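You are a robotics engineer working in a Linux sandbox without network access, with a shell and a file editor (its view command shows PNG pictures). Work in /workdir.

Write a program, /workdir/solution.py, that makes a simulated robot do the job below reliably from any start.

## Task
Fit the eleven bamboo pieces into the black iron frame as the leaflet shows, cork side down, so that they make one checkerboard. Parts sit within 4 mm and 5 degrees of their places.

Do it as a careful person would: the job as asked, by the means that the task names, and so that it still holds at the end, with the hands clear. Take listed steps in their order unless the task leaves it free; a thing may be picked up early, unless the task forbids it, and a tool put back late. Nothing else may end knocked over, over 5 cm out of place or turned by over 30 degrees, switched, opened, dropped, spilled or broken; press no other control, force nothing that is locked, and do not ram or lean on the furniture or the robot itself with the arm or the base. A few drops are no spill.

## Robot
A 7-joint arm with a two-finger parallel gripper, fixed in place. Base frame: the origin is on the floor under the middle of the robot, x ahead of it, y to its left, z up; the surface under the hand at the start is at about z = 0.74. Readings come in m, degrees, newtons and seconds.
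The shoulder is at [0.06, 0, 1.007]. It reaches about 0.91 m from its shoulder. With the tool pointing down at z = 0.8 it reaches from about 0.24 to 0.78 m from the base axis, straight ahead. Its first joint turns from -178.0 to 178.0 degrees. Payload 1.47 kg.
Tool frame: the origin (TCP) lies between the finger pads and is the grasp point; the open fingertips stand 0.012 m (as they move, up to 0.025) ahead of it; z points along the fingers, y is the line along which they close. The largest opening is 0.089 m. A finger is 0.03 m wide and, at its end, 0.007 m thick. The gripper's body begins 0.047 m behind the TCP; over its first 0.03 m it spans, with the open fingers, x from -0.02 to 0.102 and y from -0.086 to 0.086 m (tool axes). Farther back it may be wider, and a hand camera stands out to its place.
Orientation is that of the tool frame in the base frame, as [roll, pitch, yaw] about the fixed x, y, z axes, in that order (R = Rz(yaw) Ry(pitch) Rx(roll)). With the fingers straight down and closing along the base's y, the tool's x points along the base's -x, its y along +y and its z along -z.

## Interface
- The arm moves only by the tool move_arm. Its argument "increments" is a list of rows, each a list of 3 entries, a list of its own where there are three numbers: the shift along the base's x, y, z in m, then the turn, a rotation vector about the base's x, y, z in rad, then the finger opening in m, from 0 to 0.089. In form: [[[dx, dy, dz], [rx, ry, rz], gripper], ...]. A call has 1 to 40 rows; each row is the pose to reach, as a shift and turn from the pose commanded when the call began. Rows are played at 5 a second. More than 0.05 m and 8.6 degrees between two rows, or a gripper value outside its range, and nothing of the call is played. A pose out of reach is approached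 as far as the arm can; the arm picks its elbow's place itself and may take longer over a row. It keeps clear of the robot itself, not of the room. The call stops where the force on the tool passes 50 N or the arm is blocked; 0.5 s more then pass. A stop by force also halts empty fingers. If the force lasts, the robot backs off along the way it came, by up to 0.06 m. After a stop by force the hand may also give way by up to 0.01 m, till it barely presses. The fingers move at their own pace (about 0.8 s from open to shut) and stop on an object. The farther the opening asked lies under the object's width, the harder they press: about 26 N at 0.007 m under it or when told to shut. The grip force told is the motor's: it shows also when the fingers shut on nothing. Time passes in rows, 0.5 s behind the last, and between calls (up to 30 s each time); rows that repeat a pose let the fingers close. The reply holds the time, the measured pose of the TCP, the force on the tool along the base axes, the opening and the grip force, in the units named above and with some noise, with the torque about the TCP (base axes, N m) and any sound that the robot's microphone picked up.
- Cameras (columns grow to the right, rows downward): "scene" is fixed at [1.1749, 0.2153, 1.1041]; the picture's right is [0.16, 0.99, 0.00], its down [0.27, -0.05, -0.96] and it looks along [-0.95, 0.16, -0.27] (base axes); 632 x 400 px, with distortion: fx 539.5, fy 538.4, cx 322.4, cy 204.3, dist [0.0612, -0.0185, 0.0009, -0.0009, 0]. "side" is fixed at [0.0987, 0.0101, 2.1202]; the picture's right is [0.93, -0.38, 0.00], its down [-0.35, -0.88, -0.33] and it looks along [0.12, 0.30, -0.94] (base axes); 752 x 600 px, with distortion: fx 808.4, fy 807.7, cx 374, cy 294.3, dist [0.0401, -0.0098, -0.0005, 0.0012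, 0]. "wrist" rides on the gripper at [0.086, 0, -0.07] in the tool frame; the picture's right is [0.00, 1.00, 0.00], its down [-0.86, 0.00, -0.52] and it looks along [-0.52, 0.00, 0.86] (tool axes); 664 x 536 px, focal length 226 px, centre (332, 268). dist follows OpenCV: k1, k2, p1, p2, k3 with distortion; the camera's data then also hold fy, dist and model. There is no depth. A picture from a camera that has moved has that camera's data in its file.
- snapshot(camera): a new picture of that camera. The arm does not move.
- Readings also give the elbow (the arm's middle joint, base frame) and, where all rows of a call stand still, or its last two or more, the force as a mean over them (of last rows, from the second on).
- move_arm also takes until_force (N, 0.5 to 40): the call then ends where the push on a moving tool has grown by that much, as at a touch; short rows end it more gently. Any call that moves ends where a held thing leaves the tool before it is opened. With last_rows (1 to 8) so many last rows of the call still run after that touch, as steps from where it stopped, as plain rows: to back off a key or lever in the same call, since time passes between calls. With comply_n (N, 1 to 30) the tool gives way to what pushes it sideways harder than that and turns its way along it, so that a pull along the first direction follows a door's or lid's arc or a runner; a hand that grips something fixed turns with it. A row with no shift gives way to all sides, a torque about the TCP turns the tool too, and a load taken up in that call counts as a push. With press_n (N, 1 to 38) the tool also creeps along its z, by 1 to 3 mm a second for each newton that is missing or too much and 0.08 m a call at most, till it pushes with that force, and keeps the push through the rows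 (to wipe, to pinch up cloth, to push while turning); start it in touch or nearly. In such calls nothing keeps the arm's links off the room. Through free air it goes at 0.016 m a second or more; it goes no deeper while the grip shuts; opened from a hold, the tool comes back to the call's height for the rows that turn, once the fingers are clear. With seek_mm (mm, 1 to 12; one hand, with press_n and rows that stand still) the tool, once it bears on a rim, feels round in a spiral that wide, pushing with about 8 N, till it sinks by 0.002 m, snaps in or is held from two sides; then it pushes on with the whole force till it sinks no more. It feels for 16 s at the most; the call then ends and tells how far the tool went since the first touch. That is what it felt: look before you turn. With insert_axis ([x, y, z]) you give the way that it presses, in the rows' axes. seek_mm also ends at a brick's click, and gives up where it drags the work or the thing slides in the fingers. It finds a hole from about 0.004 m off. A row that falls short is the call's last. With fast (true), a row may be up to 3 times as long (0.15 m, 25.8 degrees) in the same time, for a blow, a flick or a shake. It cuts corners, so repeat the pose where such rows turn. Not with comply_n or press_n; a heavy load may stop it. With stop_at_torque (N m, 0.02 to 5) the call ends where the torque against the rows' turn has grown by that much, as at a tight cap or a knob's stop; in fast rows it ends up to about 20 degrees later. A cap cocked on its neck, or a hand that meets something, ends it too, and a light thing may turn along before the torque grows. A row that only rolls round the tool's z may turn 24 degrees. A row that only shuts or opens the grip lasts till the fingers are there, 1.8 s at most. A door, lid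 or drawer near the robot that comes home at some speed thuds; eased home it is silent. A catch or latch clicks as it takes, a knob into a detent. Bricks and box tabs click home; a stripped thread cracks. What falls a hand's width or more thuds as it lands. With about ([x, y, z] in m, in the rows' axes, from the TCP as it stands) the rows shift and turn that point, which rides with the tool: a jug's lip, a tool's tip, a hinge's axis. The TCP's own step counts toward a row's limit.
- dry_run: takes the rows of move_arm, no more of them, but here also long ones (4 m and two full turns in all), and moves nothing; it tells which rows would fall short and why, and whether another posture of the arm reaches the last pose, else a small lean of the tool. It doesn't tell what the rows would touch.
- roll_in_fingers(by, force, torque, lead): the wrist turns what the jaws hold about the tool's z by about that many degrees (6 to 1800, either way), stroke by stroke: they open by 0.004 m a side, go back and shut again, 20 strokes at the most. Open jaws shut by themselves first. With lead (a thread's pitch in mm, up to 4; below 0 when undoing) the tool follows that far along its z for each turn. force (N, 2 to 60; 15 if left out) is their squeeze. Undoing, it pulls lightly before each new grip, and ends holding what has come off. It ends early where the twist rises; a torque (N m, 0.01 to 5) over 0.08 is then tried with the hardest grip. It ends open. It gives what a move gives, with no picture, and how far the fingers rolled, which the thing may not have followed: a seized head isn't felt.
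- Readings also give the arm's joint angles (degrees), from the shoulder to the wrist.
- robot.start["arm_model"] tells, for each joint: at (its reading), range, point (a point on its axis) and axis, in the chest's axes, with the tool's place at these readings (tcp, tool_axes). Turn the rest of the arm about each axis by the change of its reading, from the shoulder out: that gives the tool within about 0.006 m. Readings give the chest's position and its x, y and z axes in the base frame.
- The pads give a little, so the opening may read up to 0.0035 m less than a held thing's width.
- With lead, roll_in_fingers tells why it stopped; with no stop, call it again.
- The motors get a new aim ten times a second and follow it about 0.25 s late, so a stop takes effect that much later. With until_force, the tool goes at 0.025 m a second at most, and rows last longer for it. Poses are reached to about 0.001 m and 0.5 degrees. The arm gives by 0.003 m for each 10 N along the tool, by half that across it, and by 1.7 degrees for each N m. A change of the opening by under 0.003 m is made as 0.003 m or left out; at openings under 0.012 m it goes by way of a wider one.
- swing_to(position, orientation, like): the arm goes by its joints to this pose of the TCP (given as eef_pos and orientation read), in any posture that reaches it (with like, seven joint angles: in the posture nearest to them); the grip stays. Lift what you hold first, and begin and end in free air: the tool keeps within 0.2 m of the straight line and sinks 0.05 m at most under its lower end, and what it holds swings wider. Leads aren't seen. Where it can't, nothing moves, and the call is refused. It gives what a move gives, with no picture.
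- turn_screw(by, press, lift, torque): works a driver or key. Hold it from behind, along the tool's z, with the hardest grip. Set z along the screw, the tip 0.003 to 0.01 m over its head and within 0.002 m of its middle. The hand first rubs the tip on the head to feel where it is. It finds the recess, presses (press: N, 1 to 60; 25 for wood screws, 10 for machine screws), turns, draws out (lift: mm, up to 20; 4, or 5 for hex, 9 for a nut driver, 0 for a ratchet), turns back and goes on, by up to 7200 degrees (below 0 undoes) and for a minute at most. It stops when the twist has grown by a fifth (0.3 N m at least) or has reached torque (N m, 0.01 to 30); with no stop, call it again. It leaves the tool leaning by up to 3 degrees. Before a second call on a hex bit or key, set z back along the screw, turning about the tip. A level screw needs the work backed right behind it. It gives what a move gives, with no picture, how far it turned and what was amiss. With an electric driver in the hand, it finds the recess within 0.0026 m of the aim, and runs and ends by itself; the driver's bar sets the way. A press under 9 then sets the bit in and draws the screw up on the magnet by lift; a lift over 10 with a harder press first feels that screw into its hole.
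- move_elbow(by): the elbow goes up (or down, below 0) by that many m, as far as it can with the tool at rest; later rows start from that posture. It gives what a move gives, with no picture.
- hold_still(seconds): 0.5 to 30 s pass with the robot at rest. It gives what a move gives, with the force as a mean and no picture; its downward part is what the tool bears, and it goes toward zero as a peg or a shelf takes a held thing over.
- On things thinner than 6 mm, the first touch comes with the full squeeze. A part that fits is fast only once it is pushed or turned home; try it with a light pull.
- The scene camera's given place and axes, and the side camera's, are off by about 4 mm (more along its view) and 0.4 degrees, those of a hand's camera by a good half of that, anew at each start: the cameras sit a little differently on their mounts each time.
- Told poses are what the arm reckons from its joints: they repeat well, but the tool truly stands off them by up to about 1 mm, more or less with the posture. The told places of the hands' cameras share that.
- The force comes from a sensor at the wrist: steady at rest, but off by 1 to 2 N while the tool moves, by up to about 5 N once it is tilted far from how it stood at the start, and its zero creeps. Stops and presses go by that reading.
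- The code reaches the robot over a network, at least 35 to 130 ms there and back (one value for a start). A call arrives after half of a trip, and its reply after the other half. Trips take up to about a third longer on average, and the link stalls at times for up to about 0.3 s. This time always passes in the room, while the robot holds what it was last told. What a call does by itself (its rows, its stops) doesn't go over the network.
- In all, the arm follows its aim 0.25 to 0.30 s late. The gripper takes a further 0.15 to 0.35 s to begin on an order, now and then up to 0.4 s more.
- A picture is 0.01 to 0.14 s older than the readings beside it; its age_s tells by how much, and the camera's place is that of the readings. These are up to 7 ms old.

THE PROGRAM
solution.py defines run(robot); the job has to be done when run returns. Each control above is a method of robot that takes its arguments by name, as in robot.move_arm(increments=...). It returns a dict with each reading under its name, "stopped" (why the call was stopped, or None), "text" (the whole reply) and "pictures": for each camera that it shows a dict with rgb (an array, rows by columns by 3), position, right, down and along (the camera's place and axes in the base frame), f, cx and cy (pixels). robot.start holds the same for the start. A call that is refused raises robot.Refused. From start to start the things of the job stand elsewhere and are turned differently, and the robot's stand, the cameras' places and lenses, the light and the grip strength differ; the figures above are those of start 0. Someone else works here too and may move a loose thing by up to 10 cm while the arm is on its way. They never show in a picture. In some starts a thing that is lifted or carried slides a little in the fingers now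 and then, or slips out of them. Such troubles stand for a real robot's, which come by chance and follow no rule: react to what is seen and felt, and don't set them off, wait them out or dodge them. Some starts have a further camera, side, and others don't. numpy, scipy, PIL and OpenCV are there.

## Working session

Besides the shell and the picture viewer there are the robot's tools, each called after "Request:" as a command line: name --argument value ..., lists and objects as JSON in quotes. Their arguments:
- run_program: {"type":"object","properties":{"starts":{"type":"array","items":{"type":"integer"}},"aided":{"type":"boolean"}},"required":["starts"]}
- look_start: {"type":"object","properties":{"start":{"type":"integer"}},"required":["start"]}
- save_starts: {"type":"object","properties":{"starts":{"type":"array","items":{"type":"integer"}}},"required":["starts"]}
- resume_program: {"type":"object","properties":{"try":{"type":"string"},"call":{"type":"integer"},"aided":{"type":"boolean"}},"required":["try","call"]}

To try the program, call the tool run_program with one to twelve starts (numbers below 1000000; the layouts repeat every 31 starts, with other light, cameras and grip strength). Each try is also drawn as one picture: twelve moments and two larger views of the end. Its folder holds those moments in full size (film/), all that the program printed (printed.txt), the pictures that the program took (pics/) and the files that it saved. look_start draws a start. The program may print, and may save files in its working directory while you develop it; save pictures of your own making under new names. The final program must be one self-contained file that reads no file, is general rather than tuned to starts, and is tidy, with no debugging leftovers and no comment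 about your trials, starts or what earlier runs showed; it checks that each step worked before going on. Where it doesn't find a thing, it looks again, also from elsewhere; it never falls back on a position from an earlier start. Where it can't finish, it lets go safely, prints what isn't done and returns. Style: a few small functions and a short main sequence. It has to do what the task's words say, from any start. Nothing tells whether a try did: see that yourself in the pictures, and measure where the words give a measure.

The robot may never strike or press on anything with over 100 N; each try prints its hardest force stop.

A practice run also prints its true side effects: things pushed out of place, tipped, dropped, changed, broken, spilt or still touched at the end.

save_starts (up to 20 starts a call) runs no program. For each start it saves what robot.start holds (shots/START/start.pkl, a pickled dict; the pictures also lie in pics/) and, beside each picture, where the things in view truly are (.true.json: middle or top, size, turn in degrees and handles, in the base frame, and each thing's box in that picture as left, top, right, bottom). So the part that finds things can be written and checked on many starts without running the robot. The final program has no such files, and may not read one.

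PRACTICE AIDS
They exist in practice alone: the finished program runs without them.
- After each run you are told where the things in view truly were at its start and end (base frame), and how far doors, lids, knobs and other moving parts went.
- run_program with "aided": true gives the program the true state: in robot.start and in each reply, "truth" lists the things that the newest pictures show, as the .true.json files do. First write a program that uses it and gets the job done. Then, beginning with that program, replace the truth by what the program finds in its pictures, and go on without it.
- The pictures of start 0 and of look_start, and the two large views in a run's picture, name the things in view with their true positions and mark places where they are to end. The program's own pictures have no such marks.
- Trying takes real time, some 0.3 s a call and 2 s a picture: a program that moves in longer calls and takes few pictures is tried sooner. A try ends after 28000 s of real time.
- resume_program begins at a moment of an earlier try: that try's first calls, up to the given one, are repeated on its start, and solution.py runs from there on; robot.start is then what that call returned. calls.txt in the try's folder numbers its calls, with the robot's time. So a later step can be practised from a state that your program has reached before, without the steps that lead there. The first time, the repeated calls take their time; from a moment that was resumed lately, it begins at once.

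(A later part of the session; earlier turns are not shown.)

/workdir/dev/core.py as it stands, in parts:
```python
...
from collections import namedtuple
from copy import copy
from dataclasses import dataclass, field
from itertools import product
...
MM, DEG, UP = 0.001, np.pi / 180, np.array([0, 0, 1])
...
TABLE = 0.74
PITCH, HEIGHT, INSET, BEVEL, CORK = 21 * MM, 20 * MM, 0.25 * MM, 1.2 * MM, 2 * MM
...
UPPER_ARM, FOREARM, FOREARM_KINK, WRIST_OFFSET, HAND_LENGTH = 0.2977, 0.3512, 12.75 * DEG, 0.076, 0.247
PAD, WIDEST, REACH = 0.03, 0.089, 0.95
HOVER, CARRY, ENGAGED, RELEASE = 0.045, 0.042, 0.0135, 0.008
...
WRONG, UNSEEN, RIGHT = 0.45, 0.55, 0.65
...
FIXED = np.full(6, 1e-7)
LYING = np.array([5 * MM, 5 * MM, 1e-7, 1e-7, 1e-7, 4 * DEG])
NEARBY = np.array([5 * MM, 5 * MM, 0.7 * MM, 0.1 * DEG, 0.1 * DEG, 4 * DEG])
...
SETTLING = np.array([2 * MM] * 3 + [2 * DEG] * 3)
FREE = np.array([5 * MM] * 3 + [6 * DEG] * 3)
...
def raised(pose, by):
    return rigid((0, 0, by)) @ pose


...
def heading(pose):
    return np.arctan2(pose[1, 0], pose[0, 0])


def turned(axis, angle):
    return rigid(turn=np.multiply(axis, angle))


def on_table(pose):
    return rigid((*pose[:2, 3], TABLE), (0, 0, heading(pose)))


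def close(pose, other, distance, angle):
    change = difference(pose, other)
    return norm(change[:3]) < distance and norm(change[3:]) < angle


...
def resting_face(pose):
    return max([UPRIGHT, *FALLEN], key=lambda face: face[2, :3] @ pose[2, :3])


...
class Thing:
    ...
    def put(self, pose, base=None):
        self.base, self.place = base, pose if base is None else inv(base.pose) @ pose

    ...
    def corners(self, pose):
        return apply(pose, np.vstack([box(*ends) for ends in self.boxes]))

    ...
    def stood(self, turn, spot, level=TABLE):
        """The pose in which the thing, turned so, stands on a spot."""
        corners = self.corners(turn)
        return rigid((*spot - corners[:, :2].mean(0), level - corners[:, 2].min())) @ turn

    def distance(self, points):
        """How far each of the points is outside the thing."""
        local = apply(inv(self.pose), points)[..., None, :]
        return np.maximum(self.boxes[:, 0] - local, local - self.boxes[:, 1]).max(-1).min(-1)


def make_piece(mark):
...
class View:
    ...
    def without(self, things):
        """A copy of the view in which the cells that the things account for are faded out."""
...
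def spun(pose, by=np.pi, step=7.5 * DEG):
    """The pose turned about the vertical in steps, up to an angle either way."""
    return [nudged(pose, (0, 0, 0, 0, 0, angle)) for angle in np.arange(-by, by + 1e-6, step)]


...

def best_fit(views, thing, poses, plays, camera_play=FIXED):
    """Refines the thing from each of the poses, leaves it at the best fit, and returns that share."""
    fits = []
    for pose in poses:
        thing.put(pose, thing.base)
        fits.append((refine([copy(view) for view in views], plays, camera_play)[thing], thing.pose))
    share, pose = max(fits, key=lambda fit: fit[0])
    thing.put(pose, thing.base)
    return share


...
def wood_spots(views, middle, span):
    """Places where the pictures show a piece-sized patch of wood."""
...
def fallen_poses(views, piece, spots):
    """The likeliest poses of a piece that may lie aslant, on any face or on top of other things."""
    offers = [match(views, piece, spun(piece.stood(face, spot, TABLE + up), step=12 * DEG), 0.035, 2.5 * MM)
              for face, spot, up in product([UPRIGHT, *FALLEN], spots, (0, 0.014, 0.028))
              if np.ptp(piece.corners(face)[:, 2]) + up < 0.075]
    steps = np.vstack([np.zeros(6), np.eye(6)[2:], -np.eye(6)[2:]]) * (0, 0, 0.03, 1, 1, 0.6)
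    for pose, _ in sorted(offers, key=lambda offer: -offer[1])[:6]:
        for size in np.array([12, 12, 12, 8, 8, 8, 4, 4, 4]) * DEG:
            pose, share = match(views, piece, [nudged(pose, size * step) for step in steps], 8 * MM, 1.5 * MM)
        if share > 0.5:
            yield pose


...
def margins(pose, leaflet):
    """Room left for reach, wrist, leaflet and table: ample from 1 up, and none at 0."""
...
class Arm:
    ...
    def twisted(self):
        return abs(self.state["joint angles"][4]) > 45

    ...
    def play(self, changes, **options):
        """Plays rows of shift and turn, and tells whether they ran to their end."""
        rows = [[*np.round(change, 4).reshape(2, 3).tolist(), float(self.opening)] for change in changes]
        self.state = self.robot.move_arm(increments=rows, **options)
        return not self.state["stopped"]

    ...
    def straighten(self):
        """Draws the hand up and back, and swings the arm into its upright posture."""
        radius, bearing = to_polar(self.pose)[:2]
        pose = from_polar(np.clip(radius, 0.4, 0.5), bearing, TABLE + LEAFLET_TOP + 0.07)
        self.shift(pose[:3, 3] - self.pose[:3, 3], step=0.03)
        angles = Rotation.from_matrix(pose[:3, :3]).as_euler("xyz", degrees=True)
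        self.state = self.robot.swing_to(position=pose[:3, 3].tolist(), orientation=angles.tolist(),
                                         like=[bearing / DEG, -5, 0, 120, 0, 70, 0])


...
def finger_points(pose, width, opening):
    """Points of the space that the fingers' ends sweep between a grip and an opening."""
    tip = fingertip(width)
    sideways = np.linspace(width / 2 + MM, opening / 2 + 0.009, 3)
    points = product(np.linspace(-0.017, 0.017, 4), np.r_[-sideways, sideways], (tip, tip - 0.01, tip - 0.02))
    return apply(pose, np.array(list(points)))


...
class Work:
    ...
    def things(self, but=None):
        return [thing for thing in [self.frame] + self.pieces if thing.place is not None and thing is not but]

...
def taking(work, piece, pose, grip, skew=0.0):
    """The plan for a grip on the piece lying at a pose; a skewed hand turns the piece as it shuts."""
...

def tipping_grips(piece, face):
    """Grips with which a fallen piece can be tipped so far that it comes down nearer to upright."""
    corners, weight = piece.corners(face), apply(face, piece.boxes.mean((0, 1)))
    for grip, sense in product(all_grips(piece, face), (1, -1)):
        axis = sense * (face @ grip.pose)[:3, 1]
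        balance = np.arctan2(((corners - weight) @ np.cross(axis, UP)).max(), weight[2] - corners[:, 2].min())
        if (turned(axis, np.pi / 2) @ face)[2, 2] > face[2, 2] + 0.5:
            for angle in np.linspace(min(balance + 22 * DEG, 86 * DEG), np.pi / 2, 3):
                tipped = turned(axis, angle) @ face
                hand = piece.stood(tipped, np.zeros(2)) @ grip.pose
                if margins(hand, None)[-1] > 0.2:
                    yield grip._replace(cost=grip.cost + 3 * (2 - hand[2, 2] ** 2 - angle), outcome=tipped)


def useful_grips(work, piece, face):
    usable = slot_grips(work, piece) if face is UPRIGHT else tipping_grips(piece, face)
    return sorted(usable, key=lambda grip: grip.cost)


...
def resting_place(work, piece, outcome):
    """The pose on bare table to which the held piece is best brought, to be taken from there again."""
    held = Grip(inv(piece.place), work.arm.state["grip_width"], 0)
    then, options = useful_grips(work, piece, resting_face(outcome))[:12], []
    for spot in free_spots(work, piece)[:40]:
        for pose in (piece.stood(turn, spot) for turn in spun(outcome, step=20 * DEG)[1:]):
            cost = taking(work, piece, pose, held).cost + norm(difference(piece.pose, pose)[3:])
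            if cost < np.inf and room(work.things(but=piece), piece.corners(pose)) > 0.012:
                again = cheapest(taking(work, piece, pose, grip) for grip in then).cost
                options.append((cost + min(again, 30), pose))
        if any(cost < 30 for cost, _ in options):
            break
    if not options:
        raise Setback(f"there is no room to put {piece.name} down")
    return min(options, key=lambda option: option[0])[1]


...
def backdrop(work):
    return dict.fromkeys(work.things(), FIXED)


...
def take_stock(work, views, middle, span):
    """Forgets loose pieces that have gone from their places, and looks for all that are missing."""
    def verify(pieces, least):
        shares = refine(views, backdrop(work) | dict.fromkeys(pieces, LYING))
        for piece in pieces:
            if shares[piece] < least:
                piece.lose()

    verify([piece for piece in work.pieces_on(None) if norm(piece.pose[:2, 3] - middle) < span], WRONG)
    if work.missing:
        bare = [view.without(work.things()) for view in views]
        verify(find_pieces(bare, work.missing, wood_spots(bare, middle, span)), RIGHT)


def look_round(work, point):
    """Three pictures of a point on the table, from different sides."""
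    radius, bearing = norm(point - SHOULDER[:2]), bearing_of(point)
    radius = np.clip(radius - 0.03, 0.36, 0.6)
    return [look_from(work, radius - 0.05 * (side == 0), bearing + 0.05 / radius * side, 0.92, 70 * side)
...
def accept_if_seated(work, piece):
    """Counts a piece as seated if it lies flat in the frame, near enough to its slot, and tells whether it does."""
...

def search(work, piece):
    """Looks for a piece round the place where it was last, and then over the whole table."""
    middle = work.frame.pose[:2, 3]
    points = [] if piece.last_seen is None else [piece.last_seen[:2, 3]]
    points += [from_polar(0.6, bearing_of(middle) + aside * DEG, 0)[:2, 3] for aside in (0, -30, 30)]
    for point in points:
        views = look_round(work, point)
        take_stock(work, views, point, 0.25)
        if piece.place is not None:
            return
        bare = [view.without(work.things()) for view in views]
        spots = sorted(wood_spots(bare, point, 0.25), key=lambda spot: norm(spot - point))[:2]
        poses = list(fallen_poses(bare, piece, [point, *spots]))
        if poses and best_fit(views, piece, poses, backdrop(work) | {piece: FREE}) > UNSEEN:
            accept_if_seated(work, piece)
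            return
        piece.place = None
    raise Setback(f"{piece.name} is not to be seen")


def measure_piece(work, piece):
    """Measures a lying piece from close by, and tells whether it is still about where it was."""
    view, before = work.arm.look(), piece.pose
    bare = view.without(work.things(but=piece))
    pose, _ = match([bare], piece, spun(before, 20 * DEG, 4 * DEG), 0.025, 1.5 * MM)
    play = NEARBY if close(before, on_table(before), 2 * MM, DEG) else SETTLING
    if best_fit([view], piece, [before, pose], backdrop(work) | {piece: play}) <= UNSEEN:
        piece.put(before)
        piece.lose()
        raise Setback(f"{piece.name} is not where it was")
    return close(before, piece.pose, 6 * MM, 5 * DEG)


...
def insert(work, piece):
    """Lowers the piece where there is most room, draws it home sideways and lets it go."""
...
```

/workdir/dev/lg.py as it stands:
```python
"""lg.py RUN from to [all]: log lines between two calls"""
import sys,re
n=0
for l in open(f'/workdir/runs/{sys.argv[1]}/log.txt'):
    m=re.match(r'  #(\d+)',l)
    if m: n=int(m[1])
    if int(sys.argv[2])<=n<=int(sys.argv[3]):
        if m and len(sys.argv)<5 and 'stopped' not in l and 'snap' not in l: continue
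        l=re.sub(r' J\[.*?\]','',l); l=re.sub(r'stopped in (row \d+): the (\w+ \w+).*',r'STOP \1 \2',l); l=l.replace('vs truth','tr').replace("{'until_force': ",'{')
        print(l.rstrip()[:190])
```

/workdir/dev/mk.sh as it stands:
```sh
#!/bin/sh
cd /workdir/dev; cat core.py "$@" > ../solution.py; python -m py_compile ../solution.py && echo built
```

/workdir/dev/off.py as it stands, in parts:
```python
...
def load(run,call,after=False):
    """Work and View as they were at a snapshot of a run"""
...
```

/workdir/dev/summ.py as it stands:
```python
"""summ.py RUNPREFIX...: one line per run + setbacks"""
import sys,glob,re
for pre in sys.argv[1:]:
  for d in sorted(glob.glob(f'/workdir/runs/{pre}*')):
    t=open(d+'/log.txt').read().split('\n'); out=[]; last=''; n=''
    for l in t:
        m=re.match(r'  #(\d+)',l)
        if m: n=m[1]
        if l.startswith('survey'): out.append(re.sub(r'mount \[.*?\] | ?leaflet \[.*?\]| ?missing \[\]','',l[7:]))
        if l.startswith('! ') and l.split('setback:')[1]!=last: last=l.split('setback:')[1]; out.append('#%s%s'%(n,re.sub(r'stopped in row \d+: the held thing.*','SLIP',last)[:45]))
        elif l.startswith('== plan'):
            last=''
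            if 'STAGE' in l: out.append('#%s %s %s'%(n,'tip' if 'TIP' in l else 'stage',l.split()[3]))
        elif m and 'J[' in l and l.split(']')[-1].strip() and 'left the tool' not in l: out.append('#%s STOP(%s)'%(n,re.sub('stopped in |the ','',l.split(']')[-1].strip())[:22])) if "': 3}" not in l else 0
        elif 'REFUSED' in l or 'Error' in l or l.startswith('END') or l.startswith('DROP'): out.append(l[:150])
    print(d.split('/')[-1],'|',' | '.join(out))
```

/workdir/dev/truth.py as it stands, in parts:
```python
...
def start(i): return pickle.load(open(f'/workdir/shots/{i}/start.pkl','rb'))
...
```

Request:
run_program --starts '[2,3]' --aided true

```text
start 2: the program ran to its end; ended at 1016 s after 516 calls; force stops 0; side effects: none; picture: runs/015_start2/film.png
truly, at the start (base frame, m): iron frame middle [0.364, 0.518, 0.749], turned -1.0 degrees; long bamboo piece middle [0.447, 0.282, 0.75], turned 170.0 degrees; square bamboo piece middle [0.582, 0.438, 0.75], turned -167.0 degrees; corner bamboo piece middle [0.535, 0.307, 0.75], turned 95.0 degrees; hooked bamboo piece middle [0.453, 0.373, 0.75], turned -102.0 degrees; stepped bamboo piece middle [0.596, 0.543, 0.75], turned 159.0 degrees; tee bamboo piece middle [0.304, 0.325, 0.75], turned -157.0 degrees; notched bamboo piece middle [0.522, 0.564, 0.75], turned 76.0 degrees; thick bamboo piece middle [0.205, 0.501, 0.75], turned -162.0 degrees; zigzag bamboo piece middle [0.048, 0.543, 0.75], turned -86.0 degrees; angle bamboo piece middle [0.613, 0.311, 0.75], turned 169.0 degrees; crooked bamboo piece middle [0.134, 0.363, 0.75], turned 99.0 degrees; corn holder middle [-0.016, 0.47, 0.749], turned 160.0 degrees; half corn cob middle [-0.06, 0.328, 0.762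], turned -10.0 degrees; corn holder middle [-0.057, 0.566, 0.749], turned -165.0 degrees; corn holder middle [-0.103, 0.454, 0.749], turned 120.0 degrees
truly, at the end (base frame, m): iron frame middle [0.364, 0.518, 0.749], turned -1.0 degrees; long bamboo piece middle [0.321, 0.444, 0.758], turned -1.0 degrees; square bamboo piece middle [0.363, 0.475, 0.758], turned -1.0 degrees; corner bamboo piece middle [0.301, 0.497, 0.758], turned -1.0 degrees; hooked bamboo piece middle [0.384, 0.464, 0.758], turned -1.0 degrees; stepped bamboo piece middle [0.301, 0.529, 0.758], turned -1.0 degrees; tee bamboo piece middle [0.427, 0.505, 0.758], turned 0.0 degrees; notched bamboo piece middle [0.417, 0.537, 0.758], turned -1.0 degrees; thick bamboo piece middle [0.427, 0.463, 0.758], turned -1.0 degrees; zigzag bamboo piece middle [0.334, 0.528, 0.758], turned -1.0 degrees; angle bamboo piece middle [0.311, 0.486, 0.758], turned -1.0 degrees; crooked bamboo piece middle [0.375, 0.527, 0.758], turned -1.0 degrees; leaflet middle [0.36, 0.737, 0.873], turned 0.0 degrees; corn holder middle [-0.016, 0.47, 0.749], turned 160.0 degrees; corn holder middle [-0.057, 0.566, 0.749], turned -165.0 degrees; half corn cob middle [-0.06, 0.328, 0.762], turned -10.0 degrees
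All eleven pieces sit in the frame.
calls 516 seated 11 cpu 78

start 3: the program ran to its end; ended at 727 s after 441 calls; force stops 0; side effects: none; picture: runs/015_start3/film.png
truly, at the start (base frame, m): iron frame middle [0.369, 0.57, 0.749], turned -3.0 degrees; long bamboo piece middle [0.403, 0.319, 0.75], turned 167.0 degrees; square bamboo piece middle [0.603, 0.603, 0.75], turned 4.0 degrees; corner bamboo piece middle [0.625, 0.395, 0.75], turned -42.0 degrees; hooked bamboo piece middle [0.241, 0.396, 0.75], turned -40.0 degrees; stepped bamboo piece middle [0.541, 0.399, 0.75], turned 45.0 degrees; tee bamboo piece middle [0.094, 0.337, 0.75], turned -19.0 degrees; notched bamboo piece middle [0.512, 0.572, 0.75], turned 78.0 degrees; thick bamboo piece middle [0.175, 0.611, 0.75], turned 41.0 degrees; zigzag bamboo piece middle [0.346, 0.401, 0.75], turned -162.0 degrees; angle bamboo piece middle [0.593, 0.509, 0.75], turned -10.0 degrees; crooked bamboo piece middle [0.114, 0.503, 0.75], turned 19.0 degrees; half corn cob middle [-0.06, 0.378, 0.762], turned -10.0 degrees; corn holder middle [-0.016, 0.52, 0.749], turned 160.0 degrees
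truly, at the end (base frame, m): iron frame middle [0.369, 0.57, 0.749], turned -3.0 degrees; long bamboo piece middle [0.422, 0.344, 0.75], turned 177.0 degrees; square bamboo piece middle [0.368, 0.526, 0.758], turned -179.0 degrees; corner bamboo piece middle [0.304, 0.552, 0.758], turned -4.0 degrees; hooked bamboo piece middle [0.241, 0.396, 0.75], turned -40.0 degrees; stepped bamboo piece middle [0.306, 0.583, 0.758], turned -4.0 degrees; tee bamboo piece middle [0.431, 0.555, 0.758], turned -3.0 degrees; notched bamboo piece middle [0.422, 0.587, 0.758], turned -4.0 degrees; thick bamboo piece middle [0.175, 0.611, 0.75], turned 41.0 degrees; zigzag bamboo piece middle [0.338, 0.581, 0.758], turned -3.0 degrees; angle bamboo piece middle [0.314, 0.539, 0.758], turned -2.0 degrees; crooked bamboo piece middle [0.38, 0.579, 0.758], turned 177.0 degrees; leaflet middle [0.36, 0.787, 0.873], turned 0.0 degrees
Not done: piece 9, piece 10, piece 11 (it found no way there; nothing moved)
calls 441 seated 8 cpu 55
```

```bash
cd /workdir/dev; python summ.py 015 | cut -c1-1200; grep -n "REFUSED" ../runs/015_start3/log.txt | head -3; python lg.py 015_start3 360 385 all | cut -c1-170; grep -n "#37[0-9] " ../runs/015_start3/log.txt | cut -c1-200 | tail -8
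```

```text
015_start2 |  | DROP plan {'piece 2': 2, 'piece 3': 2, 'piece 6': 1, 'piece 9': 1, 'piece 10': 2} | #29 tip 2 | #48 tip 2 | #66 tip 2 | #82 the arm fell short | #92 tip 2 | #133 tip 3 | #151 tip 3 | #169 tip 3 | #189 tip 3 | #271 tip 6 | #289 tip 6 | #361 tip 9 | #398 tip 10 | #418 tip 10 | #437 tip 10 | #455 tip 10 | END seated 11
015_start3 |  | DROP plan {'piece 2': 1, 'piece 5': 2, 'piece 8': 1, 'piece 9': 2} | #28 tip 2 | #47 tip 2 | #126 tip 5 | #145 tip 5 | #164 tip 5 | #183 tip 5 | #253 tip 8 | #271 tip 8 | #306 tip 9 | #324 tip 9 | #342 tip 9 | #348 there is no room to put piece 9 down |   #351 swing_to REFUSED it found no way there; nothing moved | #353 the arm fell short |   #356 swing_to REFUSED it found no way there; nothing moved |   #359 swing_to REFUSED it found no way there; nothing moved |   #362 swing_to REFUSED it found no way there; nothing moved |   #365 swing_to REFUSED it found no way there; nothing moved |   #368 swing_to REFUSED it found no way there; nothing moved |   #371 swing_to REFUSED it found no way there; nothing moved |   #374 swing_to REFUSED it found no way there; nothing moved |   #379 swing_to REFUSED it found no way there; nothing moved |   #382 swing_to REFUSED it found no way there; nothing moved |   #385 swing_to REFUSED it found no way there; nothing moved |   #388 swing_to REFUSED it found no way there; nothing moved |   #391 swing_to REFUSED it found no way there; nothing moved |   #394 swing_to REFUSED it found no way there; nothing moved |   #397 swing_to REFUSE
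554:  #351 swing_to REFUSED it found no way there; nothing moved
565:  #356 swing_to REFUSED it found no way there; nothing moved
569:  #359 swing_to REFUSED it found no way there; nothing moved
  #360 move n1  t658 pos [0.3981, 0.3546, 0.9518] ori [179.7, 20.7, 88.7] g83.7/23 F[-0.8, 0.5, 0.3]
  #361 move n5  t659 pos [0.3977, 0.3527, 0.9756] ori [179.6, 20.5, 88.6] g83.7/23 F[-0.2, 0.9, 0.0]
  #362 swing_to REFUSED it found no way there; nothing moved
 > recover
  #363 move n1  t660 pos [0.3989, 0.351, 0.9914] ori [179.5, 20.1, 88.7] g83.7/22 F[-0.8, 0.4, 0.4]
  #364 move n3  t661 pos [0.3989, 0.3509, 0.9914] ori [179.5, 20.1, 88.7] g83.7/23 F[-0.7, 0.5, 0.2]
  #365 swing_to REFUSED it found no way there; nothing moved
 > recover
  #366 move n1  t662 pos [0.4007, 0.3504, 1.0069] ori [179.4, 19.6, 88.2] g83.7/23 F[-0.3, 0.4, 0.5]
  #367 move n3  t663 pos [0.4008, 0.3504, 1.0069] ori [179.4, 19.6, 88.2] g83.7/23 F[-0.2, 0.5, 0.5]
  #368 swing_to REFUSED it found no way there; nothing moved
 > recover
  #369 move n1  t664 pos [0.4, 0.3484, 1.0219] ori [179.4, 19.6, 88.2] g83.7/23 F[-0.4, 0.5, 0.4]
  #370 move n2  t665 pos [0.4, 0.3484, 1.0219] ori [179.4, 19.6, 88.2] g83.7/23 F[-0.5, 0.5, 0.2]
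  #371 swing_to REFUSED it found no way there; nothing moved
 > recover
  #372 move n1  t666 pos [0.4, 0.3466, 1.0367] ori [179.4, 19.1, 88.2] g83.7/23 F[-0.6, 1.1, 0.0]
  #373 move n2  t666 pos [0.4, 0.3466, 1.0365] ori [179.3, 19.2, 88.2] g83.7/23 F[-0.5, 0.8, -0.2]
  #374 swing_to REFUSED it found no way there; nothing moved
 > recover
  #375 move n1  t668 pos [0.4017, 0.345, 1.0449] ori [179.2, 18.7, 87.6] g83.7/22 F[-0.5, 0.8, 0.4]
 > set_down
    resting place [0.394 0.358 0.76 ] hand [  0.49  46.9    0.76  43.1  -22.    -0.  ] 0.5s
  #376 move n8  t670 pos [0.3946, 0.3549, 0.8245] ori [-179.9, 21.7, 89.6] g83.7/23 F[-0.4, 0.4, 0.2]
! set_down setback: the arm fell short
! recover setback: the arm fell short
 > recover
  #377 move n1  t671 pos [0.3945, 0.3556, 0.8396] ori [-179.9, 21.8, 89.6] g83.7/23 F[-0.3, 0.5, -0.1]
  #378 move n8  t672 pos [0.3964, 0.3542, 0.9092] ori [179.9, 21.7, 89.2] g83.7/23 F[-0.2, 0.7, 0.1]
  #379 swing_to REFUSED it found no way there; nothing moved
 > recover
  #380 move n1  t673 pos [0.3964, 0.3536, 0.9236] ori [179.9, 21.7, 89.2] g83.7/23 F[-0.7, 0.8, -0.1]
  #381 move n6  t674 pos [0.3961, 0.3523, 0.9496] ori [179.8, 21.2, 89.1] g83.7/23 F[-0.4, 0.9, 0.8]
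  #382 swing_to REFUSED it found no way there; nothing moved
 > recover
  #383 move n1  t676 pos [0.3981, 0.3511, 0.9646] ori [179.8, 21.2, 89.1] g83.7/23 F[-0.1, 0.1, 0.1]
  #384 move n4  t676 pos [0.3955, 0.3516, 0.9729] ori [179.8, 21.1, 89.1] g83.7/23 F[-0.4, 0.6, -0.3]
  #385 swing_to REFUSED it found no way there; nothing moved
 > recover
587:  #372 move n1  t666 pos [0.4, 0.3466, 1.0367] ori [179.4, 19.1, 88.2] g83.7/23 F[-0.6, 1.1, 0.0] J[175, -42, -94, 84, -46, 111, -11] 
588:  #373 move n2  t666 pos [0.4, 0.3466, 1.0365] ori [179.3, 19.2, 88.2] g83.7/23 F[-0.5, 0.8, -0.2] J[175, -42, -94, 84, -46, 111, -11] 
589:  #374 swing_to REFUSED it found no way there; nothing moved
591:  #375 move n1  t668 pos [0.4017, 0.345, 1.0449] ori [179.2, 18.7, 87.6] g83.7/22 F[-0.5, 0.8, 0.4] J[175, -40, -95, 83, -44, 110, -12] 
594:  #376 move n8  t670 pos [0.3946, 0.3549, 0.8245] ori [-179.9, 21.7, 89.6] g83.7/23 F[-0.4, 0.4, 0.2] J[175, -73, -92, 99, -72, 107, 4] 
598:  #377 move n1  t671 pos [0.3945, 0.3556, 0.8396] ori [-179.9, 21.8, 89.6] g83.7/23 F[-0.3, 0.5, -0.1] J[175, -72, -91, 98, -71, 108, 3] 
599:  #378 move n8  t672 pos [0.3964, 0.3542, 0.9092] ori [179.9, 21.7, 89.2] g83.7/23 F[-0.2, 0.7, 0.1] J[176, -60, -92, 94, -60, 107, -1] 
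600:  #379 swing_to REFUSED it found no way there; nothing moved
```

```bash
cd /workdir/dev; awk '/#32[0-9] |#33[0-9] |#34[0-9] |#35[0-3] /{p=1} /#354 /{p=0} p' ../runs/015_start3/log.txt | grep -v "snapshot\|  fit \|seats" | sed 's/ F\[[^]]*\]//' | cut -c1-180; python - <<'EOF'
import pickle
s=pickle.load(open('/workdir/shots/3/start.pkl','rb'))
for j in s['arm_model']['joints'] if 'joints' in s['arm_model'] else s['arm_model'].items(): print(j)
EOF
```

```text
  #321 move n12  t595 pos [0.3389, 0.2912, 0.9198] ori [180.0, 0.2, 46.2] g88.8/0 J[76, -10, -28, 135, -6, 55, 5] 
  #323 move n12  t598 pos [0.3363, 0.3596, 0.9198] ori [180.0, 0.2, 122.7] g88.8/0 J[79, 0, -27, 125, 0, 55, -70] 
    stock missing []
== plan piece 9 cost 5.4 width 84 grip [ 0. 10. 22.]: r0.49 az47 turn-137 lean-11 -> r0.57 az63 turn24 lean-11 TIP STAGE (0.2s)
  #325 move n22  t604 pos [0.3797, 0.357, 0.835] ori [180.0, 8.2, -39.0] g88.8/0 J[84, 17, -40, 123, 26, 48, 66] 
  #326 move n8  t606 pos [0.3944, 0.3548, 0.807] ori [-179.9, 11.1, -90.2] g88.8/0 J[90, 20, -45, 129, 40, 34, 104] 
 > measure_piece
 > take
  #328 move n2  t607 pos [0.3935, 0.3565, 0.7823] ori [179.7, 10.8, -90.0] g88.8/0 J[86, 24, -41, 129, 45, 33, 101] 
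  #329 move n10 {'until_force': 5} t610 pos [0.3938, 0.3555, 0.7629] ori [179.7, 10.8, -90.1] g88.8/0 J[84, 27, -38, 128, 49, 31, 98] 
  #330 move n3  t612 pos [0.3938, 0.3556, 0.7634] ori [179.7, 10.9, -90.0] g83.2/22 J[84, 26, -38, 128, 49, 31, 98] 
  #331 move n3  t613 pos [0.3931, 0.3556, 0.8128] ori [179.7, 10.8, -90.0] g83.2/23 J[91, 20, -46, 129, 39, 36, 105] 
 > set_down
    resting place [0.394 0.349 0.75 ] hand [   0.5    47.64    0.77 -137.64   57.      0.  ] 0.4s
  #332 move n11  t617 pos [0.3946, 0.3671, 0.8186] ori [-179.9, -56.9, -90.0] g83.2/23 J[85, 68, -46, 62, 5, 107, 134] 
  #333 move n8 {'until_force': 3} t619 pos [0.3945, 0.3666, 0.7827] ori [-179.9, -56.8, -90.0] g83.2/22 J[84, 71, -44, 61, 6, 104, 135] 
  #334 move n8 {'until_force': 3} t621 pos [0.3945, 0.3672, 0.7673] ori [-179.9, -56.8, -90.0] g83.2/23 J[83, 73, -44, 60, 7, 104, 136] 
  #335 move n3  t623 pos [0.3945, 0.3673, 0.7673] ori [-179.9, -56.8, -90.0] g88.8/0 J[83, 73, -44, 60, 7, 104, 136] 
  #336 move n2  t624 pos [0.3946, 0.3672, 0.8024] ori [180.0, -56.7, -89.9] g88.8/0 J[84, 69, -45, 62, 5, 106, 135] 
 > search
  #337 move n12  t627 pos [0.4071, 0.2909, 0.9203] ori [-179.7, 0.0, -30.0] g88.8/0 J[100, -1, -60, 125, -1, 55, 70] 
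  #339 move n12  t630 pos [0.3393, 0.2907, 0.9195] ori [179.5, -0.2, 46.1] g88.8/0 J[107, -18, -58, 135, -19, 56, 15] 
  #341 move n12  t633 pos [0.3362, 0.3602, 0.9204] ori [-179.8, 0.2, 122.4] g88.8/0 J[146, -14, -90, 124, -16, 57, -57] 
    stock missing [('piece 9', [0.395, 0.364, 0.75], 180)]
== plan piece 9 cost 5.2 width 84 grip [ 0. -1. -4.]: r0.49 az47 turn43 lean-7 -> r0.56 az62 turn-156 lean158 TIP STAGE (0.3s)
  #343 move n6  t638 pos [0.3939, 0.3611, 0.8082] ori [179.0, 6.5, 90.6] g88.8/0 J[173, -39, -117, 116, -47, 60, -10] 
 > measure_piece
 > take
  #345 move n2  t639 pos [0.3941, 0.3619, 0.7831] ori [179.8, 9.3, 91.2] g88.8/0 J[175, -46, -117, 112, -53, 65, -7] 
  #346 move n11 {'until_force': 5} t642 pos [0.3941, 0.3612, 0.762] ori [179.8, 9.4, 91.2] g88.8/0 J[174, -51, -116, 112, -58, 66, -4] 
  #347 move n3  t644 pos [0.3941, 0.3612, 0.7624] ori [179.8, 9.4, 91.2] g83.7/22 J[174, -51, -116, 112, -58, 66, -4] 
  #348 move n3  t646 pos [0.3946, 0.3613, 0.8161] ori [179.8, 9.4, 91.2] g83.7/23 J[171, -46, -110, 112, -53, 70, -7] 
 > set_down
! resting_place setback: there is no room to put piece 9 down
! set_down setback: there is no room to put piece 9 down
! next_step setback: there is no room to put piece 9 down
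 > recover
  #349 move n1  t647 pos [0.3944, 0.3609, 0.8309] ori [179.8, 9.4, 91.3] g83.7/22 J[170, -45, -108, 111, -51, 72, -8] 
  #350 move n9  t649 pos [0.3944, 0.3615, 1.0751] ori [179.8, 9.4, 91.2] g83.7/22 J[168, -32, -94, 85, -36, 101, -19] 
  #351 swing_to REFUSED it found no way there; nothing moved
 > recover
  #352 move n1  t650 pos [0.3945, 0.3609, 1.0899] ori [179.8, 9.4, 91.2] g83.7/23 J[170, -32, -94, 82, -35, 103, -20] 
 > set_down
    resting place [0.394 0.358 0.76 ] hand [  0.49  46.9    0.76  43.1  -22.    -0.  ] 0.5s
  #353 move n9  t653 pos [0.3944, 0.3574, 0.8308] ori [179.8, 21.2, 89.6] g83.7/23 J[175, -72, -92, 99, -72, 106, 4] 
! set_down setback: the arm fell short
! recover setback: the arm fell short
 > recover
('at', [60.68, -15.63, 3.86, 118.45, 1.05, 77.14, -115.86])
('range', [[-175.0, 175.0], [-116.0, 118.0], [-175.0, 175.0], [-3.0, 181.0], [-175.0, 175.0], [-95.0, 178.0], [-175.0, 175.0]])
('point', [[0.06, 0.0, 0.0], [0.06, 0.0, 0.0], [0.0213, -0.0688, 0.2822], [0.043, -0.0231, 0.2963], [0.1947, 0.2935, 0.2957], [0.1947, 0.2935, 0.2957], [0.2278, 0.3619, 0.1987]])
('axis', [[0.0, 0.0, 1.0], [-0.8719, 0.4897, 0.0], [-0.132, -0.235, 0.963], [-0.9017, 0.432, -0.0181], [0.4249, 0.8775, -0.2224], [-0.9001, 0.4358, -0.0003], [0.0003, 0.0, -1.0]])
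('slides', [False, False, False, False, False, False, False])
('tcp', [0.2279, 0.362, 0.0489])
('tool_axes', [[-1.0, -0.0005, -0.0003], [-0.0005, 1.0, 0.0], [0.0003, 0.0, -1.0]])
```

```bash
cd /workdir/dev; python - <<'EOF'
import re,glob,numpy as np
for d in sorted(glob.glob('/workdir/runs/01[345]*')):
    J=None; out=[]
    for l in open(d+'/log.txt'):
        m=re.search(r' J(\[.*?\])',l)
        if m: J=eval(m[1])
        if l.startswith('== plan'): out.append('%d/%d'%(J[2],J[4]))
    print(d[-11:], ' '.join(out[:34]))
EOF
```

```text
/013_start1 -8/0 -34/-14 -15/8 -17/7 -5/2 -1/5 -15/5 18/16 7/-2 -2/1 2/0 -6/2 -4/0 -14/0 -23/0 -39/0 -84/-42 -119/1 -136/0 -137/10 -112/-5 -127/-12 -102/-37
013_start12 10/1 13/-10 13/-10 18/-15 19/-16 -2/-4 9/14 48/49 -4/2 40/-16 6/-3 -6/4
013_start15 26/1 20/-7 30/-27 -1/7 48/-28 62/-22 24/-10 13/-7 7/-32 73/-32 47/-58 52/-31 45/-37 39/-36 16/-31
013_start20 12/1 -3/0 -1/1 16/-13 14/-12 1/-1 3/-7 5/-1 -11/0 -32/24 -42/17 -42/17 -16/6 -35/28 -28/38 1/-1 -25/19 -57/16
013_start26 0/0 -33/25 -3/2 -5/-1 1/-1 24/83 10/-8 -33/21 -25/33 2/-1 -40/25 -23/16 -23/13 -34/25
/013_start9 -6/2 -17/9 -16/20 -18/16 -7/0 -55/31 -50/61 -29/41 -60/38 -49/42 -36/27 -46/41
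/014_start2 13/0 -4/2 -6/-2 31/-6 32/-6 34/-6 16/-11 37/10 41/12 18/4 -17/-4 -23/17 -58/42 -36/21 -41/16 -41/16 -59/58 -48/28 -29/18 -33/12 -12/6 -32/6 -31/5 -50/9 -65/15 -72/20 -58/12 -68/18 -72/21 -70/19 -57/11 -68/17 -72/20 -70/19
/014_start3 18/1 -4/3 16/-4 5/-1 9/-7 22/-17 -23/4 -1/0 -16/-5 39/10 40/12
/014_start4 9/0 -11/21 -13/22 -2/1 -11/6 -12/9 -24/27 -10/8 -12/39 -62/-11 -5/-1 26/-8 -18/10 -20/10 -40/27 -51/42 -20/14 -20/15 -7/0 -3/3 -16/11
/014_start6 22/-10 -6/5 10/-7 14/-6 20/-8 16/-7 18/-15 15/-22 -6/3 21/-11 -24/16 18/-2 -1/9 2/-1 -11/6 -27/21 9/-2 10/-8 -25/21 2/-2
/015_start2 18/0 -36/20 31/-6 31/-6 10/-2 26/-4 28/-21 37/10 42/12 -6/-2 -5/-1 -14/10 -17/-5 -8/24 -27/9 14/-5 -11/22 2/-1 19/-12 7/-2 27/-13 -2/0 3/-1 8/-1 -1/0 -37/25
/015_start3 18/0 -4/3 9/-2 1/0 4/-3 18/-15 -27/8 -4/-1 -6/-1 -4/-1 28/7 25/-24 35/-21 45/-41 30/-16 10/-5 9/-6 -27/0 -90/-16
```

```bash
cd /workdir; grep -h "move_elbow" runs/*/solution.py | sort | uniq -c; grep -h "move_elbow" runs/*/calls.txt | head -3; cd dev; cat > ed6.py <<'EOF'
s = open('core.py').read()
def rep(a, b):
    global s
    assert s.count(a) == 1, (s.count(a), a)
    s = s.replace(a, b)
rep("from copy import copy\n", "from contextlib import suppress\nfrom copy import copy\n")
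rep('''        return abs(self.state["joint angles"][4]) > 45''', '''        return max(np.abs(self.state["joint angles"])[[2, 4]]) > 45''')
rep('''        self.state = self.robot.swing_to(position=pose[:3, 3].tolist(), orientation=angles.tolist(),
                                         like=[bearing / DEG, -5, 0, 120, 0, 70, 0])
''', '''        with suppress(self.robot.Refused):
            self.state = self.robot.move_elbow(by=0.3)
            self.state = self.robot.swing_to(position=pose[:3, 3].tolist(), orientation=angles.tolist(),
                                             like=[bearing / DEG, -5, 0, 120, 0, 70, 0])
''')
rep('''def tipping_grips(piece, face):''', '''def letting_go(piece, grip, turn, spot):
    """The pose, turned so, in which a piece is let go: on a spot, or as near to it as the fingers allow."""
    pose = piece.stood(turn, spot)
    return raised(pose, max(TABLE + 1.5 * MM - finger_points(pose @ grip.pose, grip.width, WIDEST)[:, 2].min(), 0))


def tipping_grips(piece, face):''')
rep('''                hand = piece.stood(tipped, np.zeros(2)) @ grip.pose
                if margins(hand, None)[-1] > 0.2:
                    yield grip._replace(cost=grip.cost + 3 * (2 - hand[2, 2] ** 2 - angle), outcome=tipped)
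''', '''                pose = letting_go(piece, grip, tipped, np.zeros(2))
                hand, drop = pose @ grip.pose, piece.corners(pose)[:, 2].min() - TABLE
                if margins(hand, None)[-1] > 0.2 and drop < 8 * MM:
                    cost = grip.cost + 3 * (2 - hand[2, 2] ** 2 - angle) + drop / (3 * MM)
                    yield grip._replace(cost=cost, outcome=tipped)
''')
rep("for pose in (piece.stood(turn, spot) for turn in spun(outcome, step=20 * DEG)[1:]):", "for pose in (letting_go(piece, held, turn, spot) for turn in spun(outcome, step=20 * DEG)[1:]):")
open('core.py', 'w').write(s)
EOF
python ed6.py; python - <<'EOF'
import sys; sys.path.insert(0,'/workdir/dev')
from core import *
for m in "123456789AB":
    p=make_piece(m); row=[]
    for f in FALLEN:
        g=sorted(tipping_grips(p,f),key=lambda g:g.cost)
        if g:
            pose=letting_go(p,g[0],g[0].outcome,np.zeros(2))
            row.append("n%d c%.1f w%.0f d%.1f"%(len(g),g[0].cost,g[0].width/MM,(p.corners(pose)[:,2].min()-TABLE)/MM))
        else: row.append('none')
    print(m,' | '.join(row))
EOF
```

```text
     12             a.r = robot.move_elbow(by=0.3); print(a.r['text'])
3 7.8 s move_elbow
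2 5.8 s move_elbow
2 5.8 s move_elbow
1 n74 c2.2 w21 d0.0 | n74 c2.2 w20 d0.0 | n56 c2.8 w42 d0.0 | n56 c2.8 w41 d0.0 | n138 c3.0 w21 d0.0
2 n77 c2.8 w42 d0.0 | n72 c2.2 w20 d0.0 | n72 c2.2 w20 d0.0 | n77 c2.8 w41 d0.0 | n130 c3.2 w20 d0.0
3 n74 c2.8 w42 d0.0 | n74 c2.8 w41 d0.0 | n74 c2.2 w20 d0.0 | n74 c2.2 w20 d0.0 | n220 c3.0 w20 d0.0
4 n57 c3.7 w62 d0.0 | n52 c3.7 w62 d0.0 | n74 c2.8 w42 d0.0 | n74 c2.8 w41 d0.0 | n196 c3.1 w42 d0.0
5 n74 c2.2 w21 d0.0 | n74 c2.2 w20 d0.0 | n61 c3.7 w62 d0.0 | n47 c2.3 w20 d0.0 | n182 c3.0 w21 d0.0
6 n51 c2.3 w21 d0.0 | n61 c2.8 w41 d0.0 | n61 c2.8 w42 d0.0 | n51 c2.3 w20 d0.0 | n134 c3.3 w21 d0.0
7 n67 c2.3 w21 d0.0 | n77 c3.6 w62 d0.0 | n67 c2.3 w20 d0.0 | n77 c3.6 w62 d0.0 | n260 c3.3 w21 d0.0
8 n56 c2.8 w42 d0.0 | n56 c2.8 w41 d0.0 | n56 c2.8 w42 d0.0 | n56 c2.8 w41 d0.0 | n152 c3.1 w42 d0.0
9 n21 c5.3 w84 d0.0 | n21 c5.3 w83 d0.0 | n88 c2.3 w20 d0.0 | n88 c2.3 w20 d0.0 | n260 c2.2 w21 d0.0
A n71 c2.2 w21 d0.0 | n77 c2.8 w41 d0.0 | n47 c2.3 w20 d0.0 | n61 c3.7 w62 d0.0 | n200 c3.2 w21 d0.0
B n72 c2.2 w21 d0.0 | n77 c2.8 w41 d0.0 | n54 c2.8 w42 d0.0 | n57 c3.7 w62 d0.0 | n179 c3.0 w42 d0.0
```

```bash
cd /workdir/dev; cat off.py | head -60; python - <<'EOF'
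import sys; sys.path.insert(0,'/workdir/dev')
from off import *
w,v=load('015_start3',344)[:2]
p=w.pieces[8]; print(p.pose.round(3))
f=resting_face(p.pose); print(f.round(2))
u=useful_grips(w,p,f)
for g in u[:8]+[g for g in u if g.width>.05][:4]:
    h=p.pose@g.pose; print('%.1f w%.0f'%(g.cost,g.width/MM), (g.pose[:3,3]/MM).round(), taking(w,p,p.pose,g).cost, margins(h,w.leaflet).round(1), (g.outcome[2,:3]).round(2))
EOF
```

```text
"""offline helpers"""
import pickle,sys,time,types
import core
from core import *
NAMES=dict(zip("123456789AB","stepped zigzag crooked notched tee corner angle square long hooked thick".split()))
def fake(T,w,err=np.eye(4)): return types.SimpleNamespace(pose=T,state={'grip_width':w},mount_error=err)
def true_pose(t):
    T=rigid([*t['centre'][:2],TABLE],[0,0,t['yaw']*DEG])
    return T@rigid([0,-.022,0]) if t['name']=='iron frame' else T@rigid([0,-.099,0]) if t['name']=='leaflet' else T
def err(pose,t,sym=False):
    d=difference(true_pose(t),pose); a=d[5]
    if sym: a=wrap(2*a)/2
    return np.round([norm(d[:2])/MM,a/DEG],1)
def draw(view,things,sc=2):
    im=cv2.resize((255*(view.rgb[:,:,::-1]/255)**.7).astype('u1'),None,fx=sc,fy=sc,interpolation=cv2.INTER_CUBIC)
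    m=cv2.resize((view.layers[0]==0).astype('u1'),None,fx=sc,fy=sc,interpolation=0); cv2.drawContours(im,cv2.findContours(m,0,1)[0],-1,(255,0,255),1)
    P,n,o,t,_,w=outline(view,things)
    if len(P):
        uv=view.project(P); off,cl=edge_offsets(view,uv,n,2)
        for p,nn,d,c in zip(uv,n,off,cl):
            p=(p+.5)*sc-.5; col=(0,255,0) if abs(d)<.5 and c>.3 else (0,0,255)
            cv2.circle(im,tuple(np.round(p*16).astype(int)),12,col,-1,cv2.LINE_AA,4)
            cv2.line(im,tuple(np.round(p*16).astype(int)),tuple(np.round((p+nn*d*sc*3)*16).astype(int)),col,1,cv2.LINE_AA,4)
    return im[:int(470*sc)]
def sheet(ims,nc=2,name='/workdir/dev/g.png'):
    ims=list(ims)
    while len(ims)%nc: ims.append(ims[0]*0)
    cv2.imwrite(name,np.vstack([np.hstack(ims[k:k+nc]) for k in range(0,len(ims),nc)]))
import json,glob
def load(run,call,after=False):
    """Work and View as they were at a snapshot of a run"""
    looks=pickle.load(open(f'/workdir/runs/{run}/looks.pkl','rb')); st=looks[call]
    n=sorted(looks).index(call); f=sorted(glob.glob(f'/workdir/runs/{run}/pics/*_wrist.png'))
    f=[x for x in f if not x.endswith('000_wrist.png')][n]
    pic=json.load(open(f[:-3]+'json')); pic['rgb']=cv2.imread(f)[:,:,::-1]
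    s=dict(eef_pos=st['arm'][:3,3],orientation=Rotation.from_matrix(st['arm'][:3,:3]).as_euler('xyz',degrees=True),grip_width=st['width'])
    w=Work(types.SimpleNamespace(start=s)); w.arm.mount_error=st['mount']; w.leaflet=st['leaflet']; w.truth=st['truth']
    for t in [w.frame]+w.pieces:
        pose,base=st['things'][t.name]
        if pose is not None: t.put(pose,dict(arm=w.arm,frame=w.frame).get(base))
    w.table_points=[t.pose[:2,3] for t in w.things()]
    w.arm.look=lambda: View(pic,w.arm)
    return w,View(pic,w.arm)
def crop(view,things,at,half=90,sc=4):
    im=draw(view,things,sc); c=(view.project(at)*sc).astype(int); h=half*sc
    im=cv2.copyMakeBorder(im,h,h,h,h,0); return im[c[1]:c[1]+2*h,c[0]:c[0]+2*h]
[[-1.    -0.016  0.012  0.394]
 [-0.012  0.964  0.264  0.364]
 [-0.016  0.264 -0.964  0.759]
 [ 0.     0.     0.     1.   ]]
[[ 1.  0.  0.  0.]
 [ 0. -1. -0.  0.]
 [ 0.  0. -1.  0.]
 [ 0.  0.  0.  1.]]
2.2 w21 [  3.  -0. -13.] inf [15.2  0.6  2.1 12.5  2.1] [ 1.    0.   -0.07]
2.2 w21 [ -3.   0. -13.] inf [11.6  1.5  8.6 12.4  2.3] [-1.   -0.   -0.07]
2.5 w21 [  8.  -0. -15.] inf [16.4  0.2  2.7 12.4  0.2] [1. 0. 0.]
2.5 w21 [ -8.   0. -15.] inf [ 9.5  2.   8.8 12.2  0.5] [-1. -0.  0.]
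2.6 w21 [  8.  -0. -15.] inf [16.4  0.2  2.7 12.4  0.2] [ 1.    0.   -0.03]
2.6 w21 [ -8.   0. -15.] inf [ 9.5  2.   8.8 12.2  0.5] [-1.   -0.   -0.03]
2.6 w21 [  8.  -0. -15.] inf [16.4  0.2  2.7 12.4  0.2] [ 1.    0.   -0.07]
2.6 w21 [ -8.   0. -15.] inf [ 9.5  2.   8.8 12.2  0.5] [-1.   -0.   -0.07]
5.4 w84 [  0. -10.  -2.] inf [14.9  0.6  2.9 15.1 -1.2] [ 0.   -0.93 -0.38]
5.4 w84 [-0. 10. -2.] 5.428065100139657 [11.6  1.4  8.  10.3  4.1] [-0.    0.93 -0.38]
5.5 w84 [ 0. 11. -4.] 5.453825571805552 [9.8 1.9 8.3 9.5 3.4] [-0.    0.98 -0.19]
5.5 w84 [ -0. -11.  -4.] inf [15.7  0.3  3.6 15.6 -3.2] [ 0.   -0.98 -0.19]
```

```bash
cd /workdir/dev; cat > ed7.py <<'EOF'
s = open('core.py').read()
def rep(a, b):
    global s
    assert s.count(a) == 1, (s.count(a), a)
    s = s.replace(a, b)
rep('''        if (turned(axis, np.pi / 2) @ face)[2, 2] > face[2, 2] + 0.5:
''', '''        landed = turned(axis, np.pi / 2) @ face
        if landed[2, 2] > face[2, 2] + 0.5 and (tall := np.ptp(piece.corners(landed)[:, 2])) < TALLEST:
''')
rep("cost = grip.cost + 3 * (2 - hand[2, 2] ** 2 - angle) + drop / (3 * MM)", "cost = grip.cost + 3 * (2 - hand[2, 2] ** 2 - angle) + drop / (3 * MM) + (tall - HEIGHT) / 0.03")
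rep("if np.ptp(piece.corners(face)[:, 2]) + up < 0.075]", "if np.ptp(piece.corners(face)[:, 2]) + up < TALLEST]")
rep("PAD, WIDEST, REACH = 0.03, 0.089, 0.95", "PAD, WIDEST, REACH, TALLEST = 0.03, 0.089, 0.95, 0.075")
rep('''    def distance(self, points):''', '''    def flattened(self, pose):
        """The pose nearest to this one in which the thing lies flat on the table."""
        face = resting_face(pose)
        return self.stood(turned(UP, heading(pose @ inv(face))) @ face, self.corners(pose)[:, :2].mean(0))

    def distance(self, points):''')
rep('''def best_fit(views, thing, poses''', '''def lying(thing):
    """The play of a thing that may only shift and turn on the face that it rests on."""
    upward = abs(resting_face(thing.pose)[2, :3]) > 0.5
    return np.where(np.r_[upward, ~upward], FIXED, FREE)


def best_fit(views, thing, poses''')
rep('''backdrop(work) | dict.fromkeys(pieces, LYING))
''', '''backdrop(work) | {piece: lying(piece) for piece in pieces})
''')
rep('''        bare = [view.without(work.things()) for view in views]
        spots = sorted(wood_spots(bare, point, 0.25), key=lambda spot: norm(spot - point))[:2]
        poses = list(fallen_poses(bare, piece, [point, *spots]))
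        if poses and best_fit(views, piece, poses, backdrop(work) | {piece: FREE}) > UNSEEN:
            accept_if_seated(work, piece)
            return
        piece.place = None
''', '''        if find_fallen(work, views, piece, point):
            accept_if_seated(work, piece)
            return
        piece.place = None
''')
rep('''        take_stock(work, views, point, 0.25)
        if piece.place is not None:
            return
        if find_fallen(work, views, piece, point):
''', '''        take_stock(work, views, point, 0.25)
        if piece.place is not None or find_fallen(work, views, piece, point):
''')
rep('''def search(work, piece):''', '''def find_fallen(work, views, piece, point):
    """Looks near a point for a piece in any pose, and takes it to lie flat if the pictures allow that."""
    bare = [view.without(work.things()) for view in views]
    spots = sorted(wood_spots(bare, point, 0.25), key=lambda spot: norm(spot - point))[:2]
    poses, others = list(fallen_poses(bare, piece, [point, *spots])), backdrop(work)
    if not poses:
        return False
    share, pose = best_fit(views, piece, poses, others | {piece: FREE}), piece.pose
    flat_share = best_fit(views, piece, [piece.flattened(pose)], others | {piece: lying(piece)})
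    if flat_share < share - 0.05:
        piece.put(pose)
    return max(share, flat_share) > UNSEEN


def search(work, piece):''')
rep("    play = NEARBY if close(before, on_table(before), 2 * MM, DEG) else SETTLING\n",
    "    play = lying(piece) + NEARBY / 10 if close(before, piece.flattened(before), MM, DEG) else SETTLING\n")
open('core.py', 'w').write(s)
EOF
python ed7.py; grep -n "NEARBY\|LYING" core.py
```

```text
52:LYING = np.array([5 * MM, 5 * MM, 1e-7, 1e-7, 1e-7, 4 * DEG])
53:NEARBY = np.array([5 * MM, 5 * MM, 0.7 * MM, 0.1 * DEG, 0.1 * DEG, 4 * DEG])
956:        if best_fit([view], frame, [pose], {frame: LYING}, MOUNT) > RIGHT:
972:    shares = refine(views, dict.fromkeys(work.things(), LYING), MOUNT, (6, 5, 4, 3, 2, 1.5))
985:    play = backdrop(work) | {frame: NEARBY}
1061:    play = lying(piece) + NEARBY / 10 if close(before, piece.flattened(before), MM, DEG) else SETTLING
```

```bash
cd /workdir/dev; cat > ed8.py <<'EOF'
s = open('core.py').read()
def rep(a, b):
    global s
    assert s.count(a) == 1, (s.count(a), a)
    s = s.replace(a, b)
rep('''def lying(thing):
    """The play of a thing that may only shift and turn on the face that it rests on."""
    upward = abs(resting_face(thing.pose)[2, :3]) > 0.5
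    return np.where(np.r_[upward, ~upward], FIXED, FREE)
''', '''def on_its_face(thing, play):
    """The play of an upright thing, for one that may rest on another face."""
    return (play.reshape(2, 3) @ abs(resting_face(thing.pose)[:3, :3])).ravel()
''')
rep("{piece: lying(piece) for piece in pieces}", "{piece: on_its_face(piece, LYING) for piece in pieces}")
rep("others | {piece: lying(piece)})", "others | {piece: on_its_face(piece, LYING)})")
rep("play = lying(piece) + NEARBY / 10 if close(before, piece.flattened(before), MM, DEG) else SETTLING", "play = on_its_face(piece, NEARBY) if close(before, piece.flattened(before), 2 * MM, DEG) else SETTLING")
open('core.py', 'w').write(s)
EOF
python ed8.py; python - <<'EOF'
import sys; sys.path.insert(0,'/workdir/dev')
from off import *
vs=[]
for c in (338,340,342):
    w,v=load('015_start3',c); vs.append(v)
p=w.pieces[8]; p.place=None; t=time.time()
print(find_fallen(w,vs,p,np.array([.394,.349])), p.pose.round(3), time.time()-t)
for g in useful_grips(w,p,resting_face(p.pose))[:4]: print('%.1f w%.0f'%(g.cost,g.width/MM), (g.pose[:3,3]/MM).round(), taking(w,p,p.pose,g).cost)
EOF
./mk.sh trailer.py stress2.py
```

```text
True [[-1.    -0.015  0.011  0.394]
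 [-0.012  0.965  0.264  0.364]
 [-0.015  0.263 -0.965  0.759]
 [ 0.     0.     0.     1.   ]] 2.889620542526245
5.4 w84 [  0. -10.  -2.] inf
5.4 w84 [-0. 10. -2.] 5.444731766806325
5.5 w84 [ 0. 11. -4.] 5.470492238472222
5.5 w84 [ -0. -11.  -4.] inf
built
```

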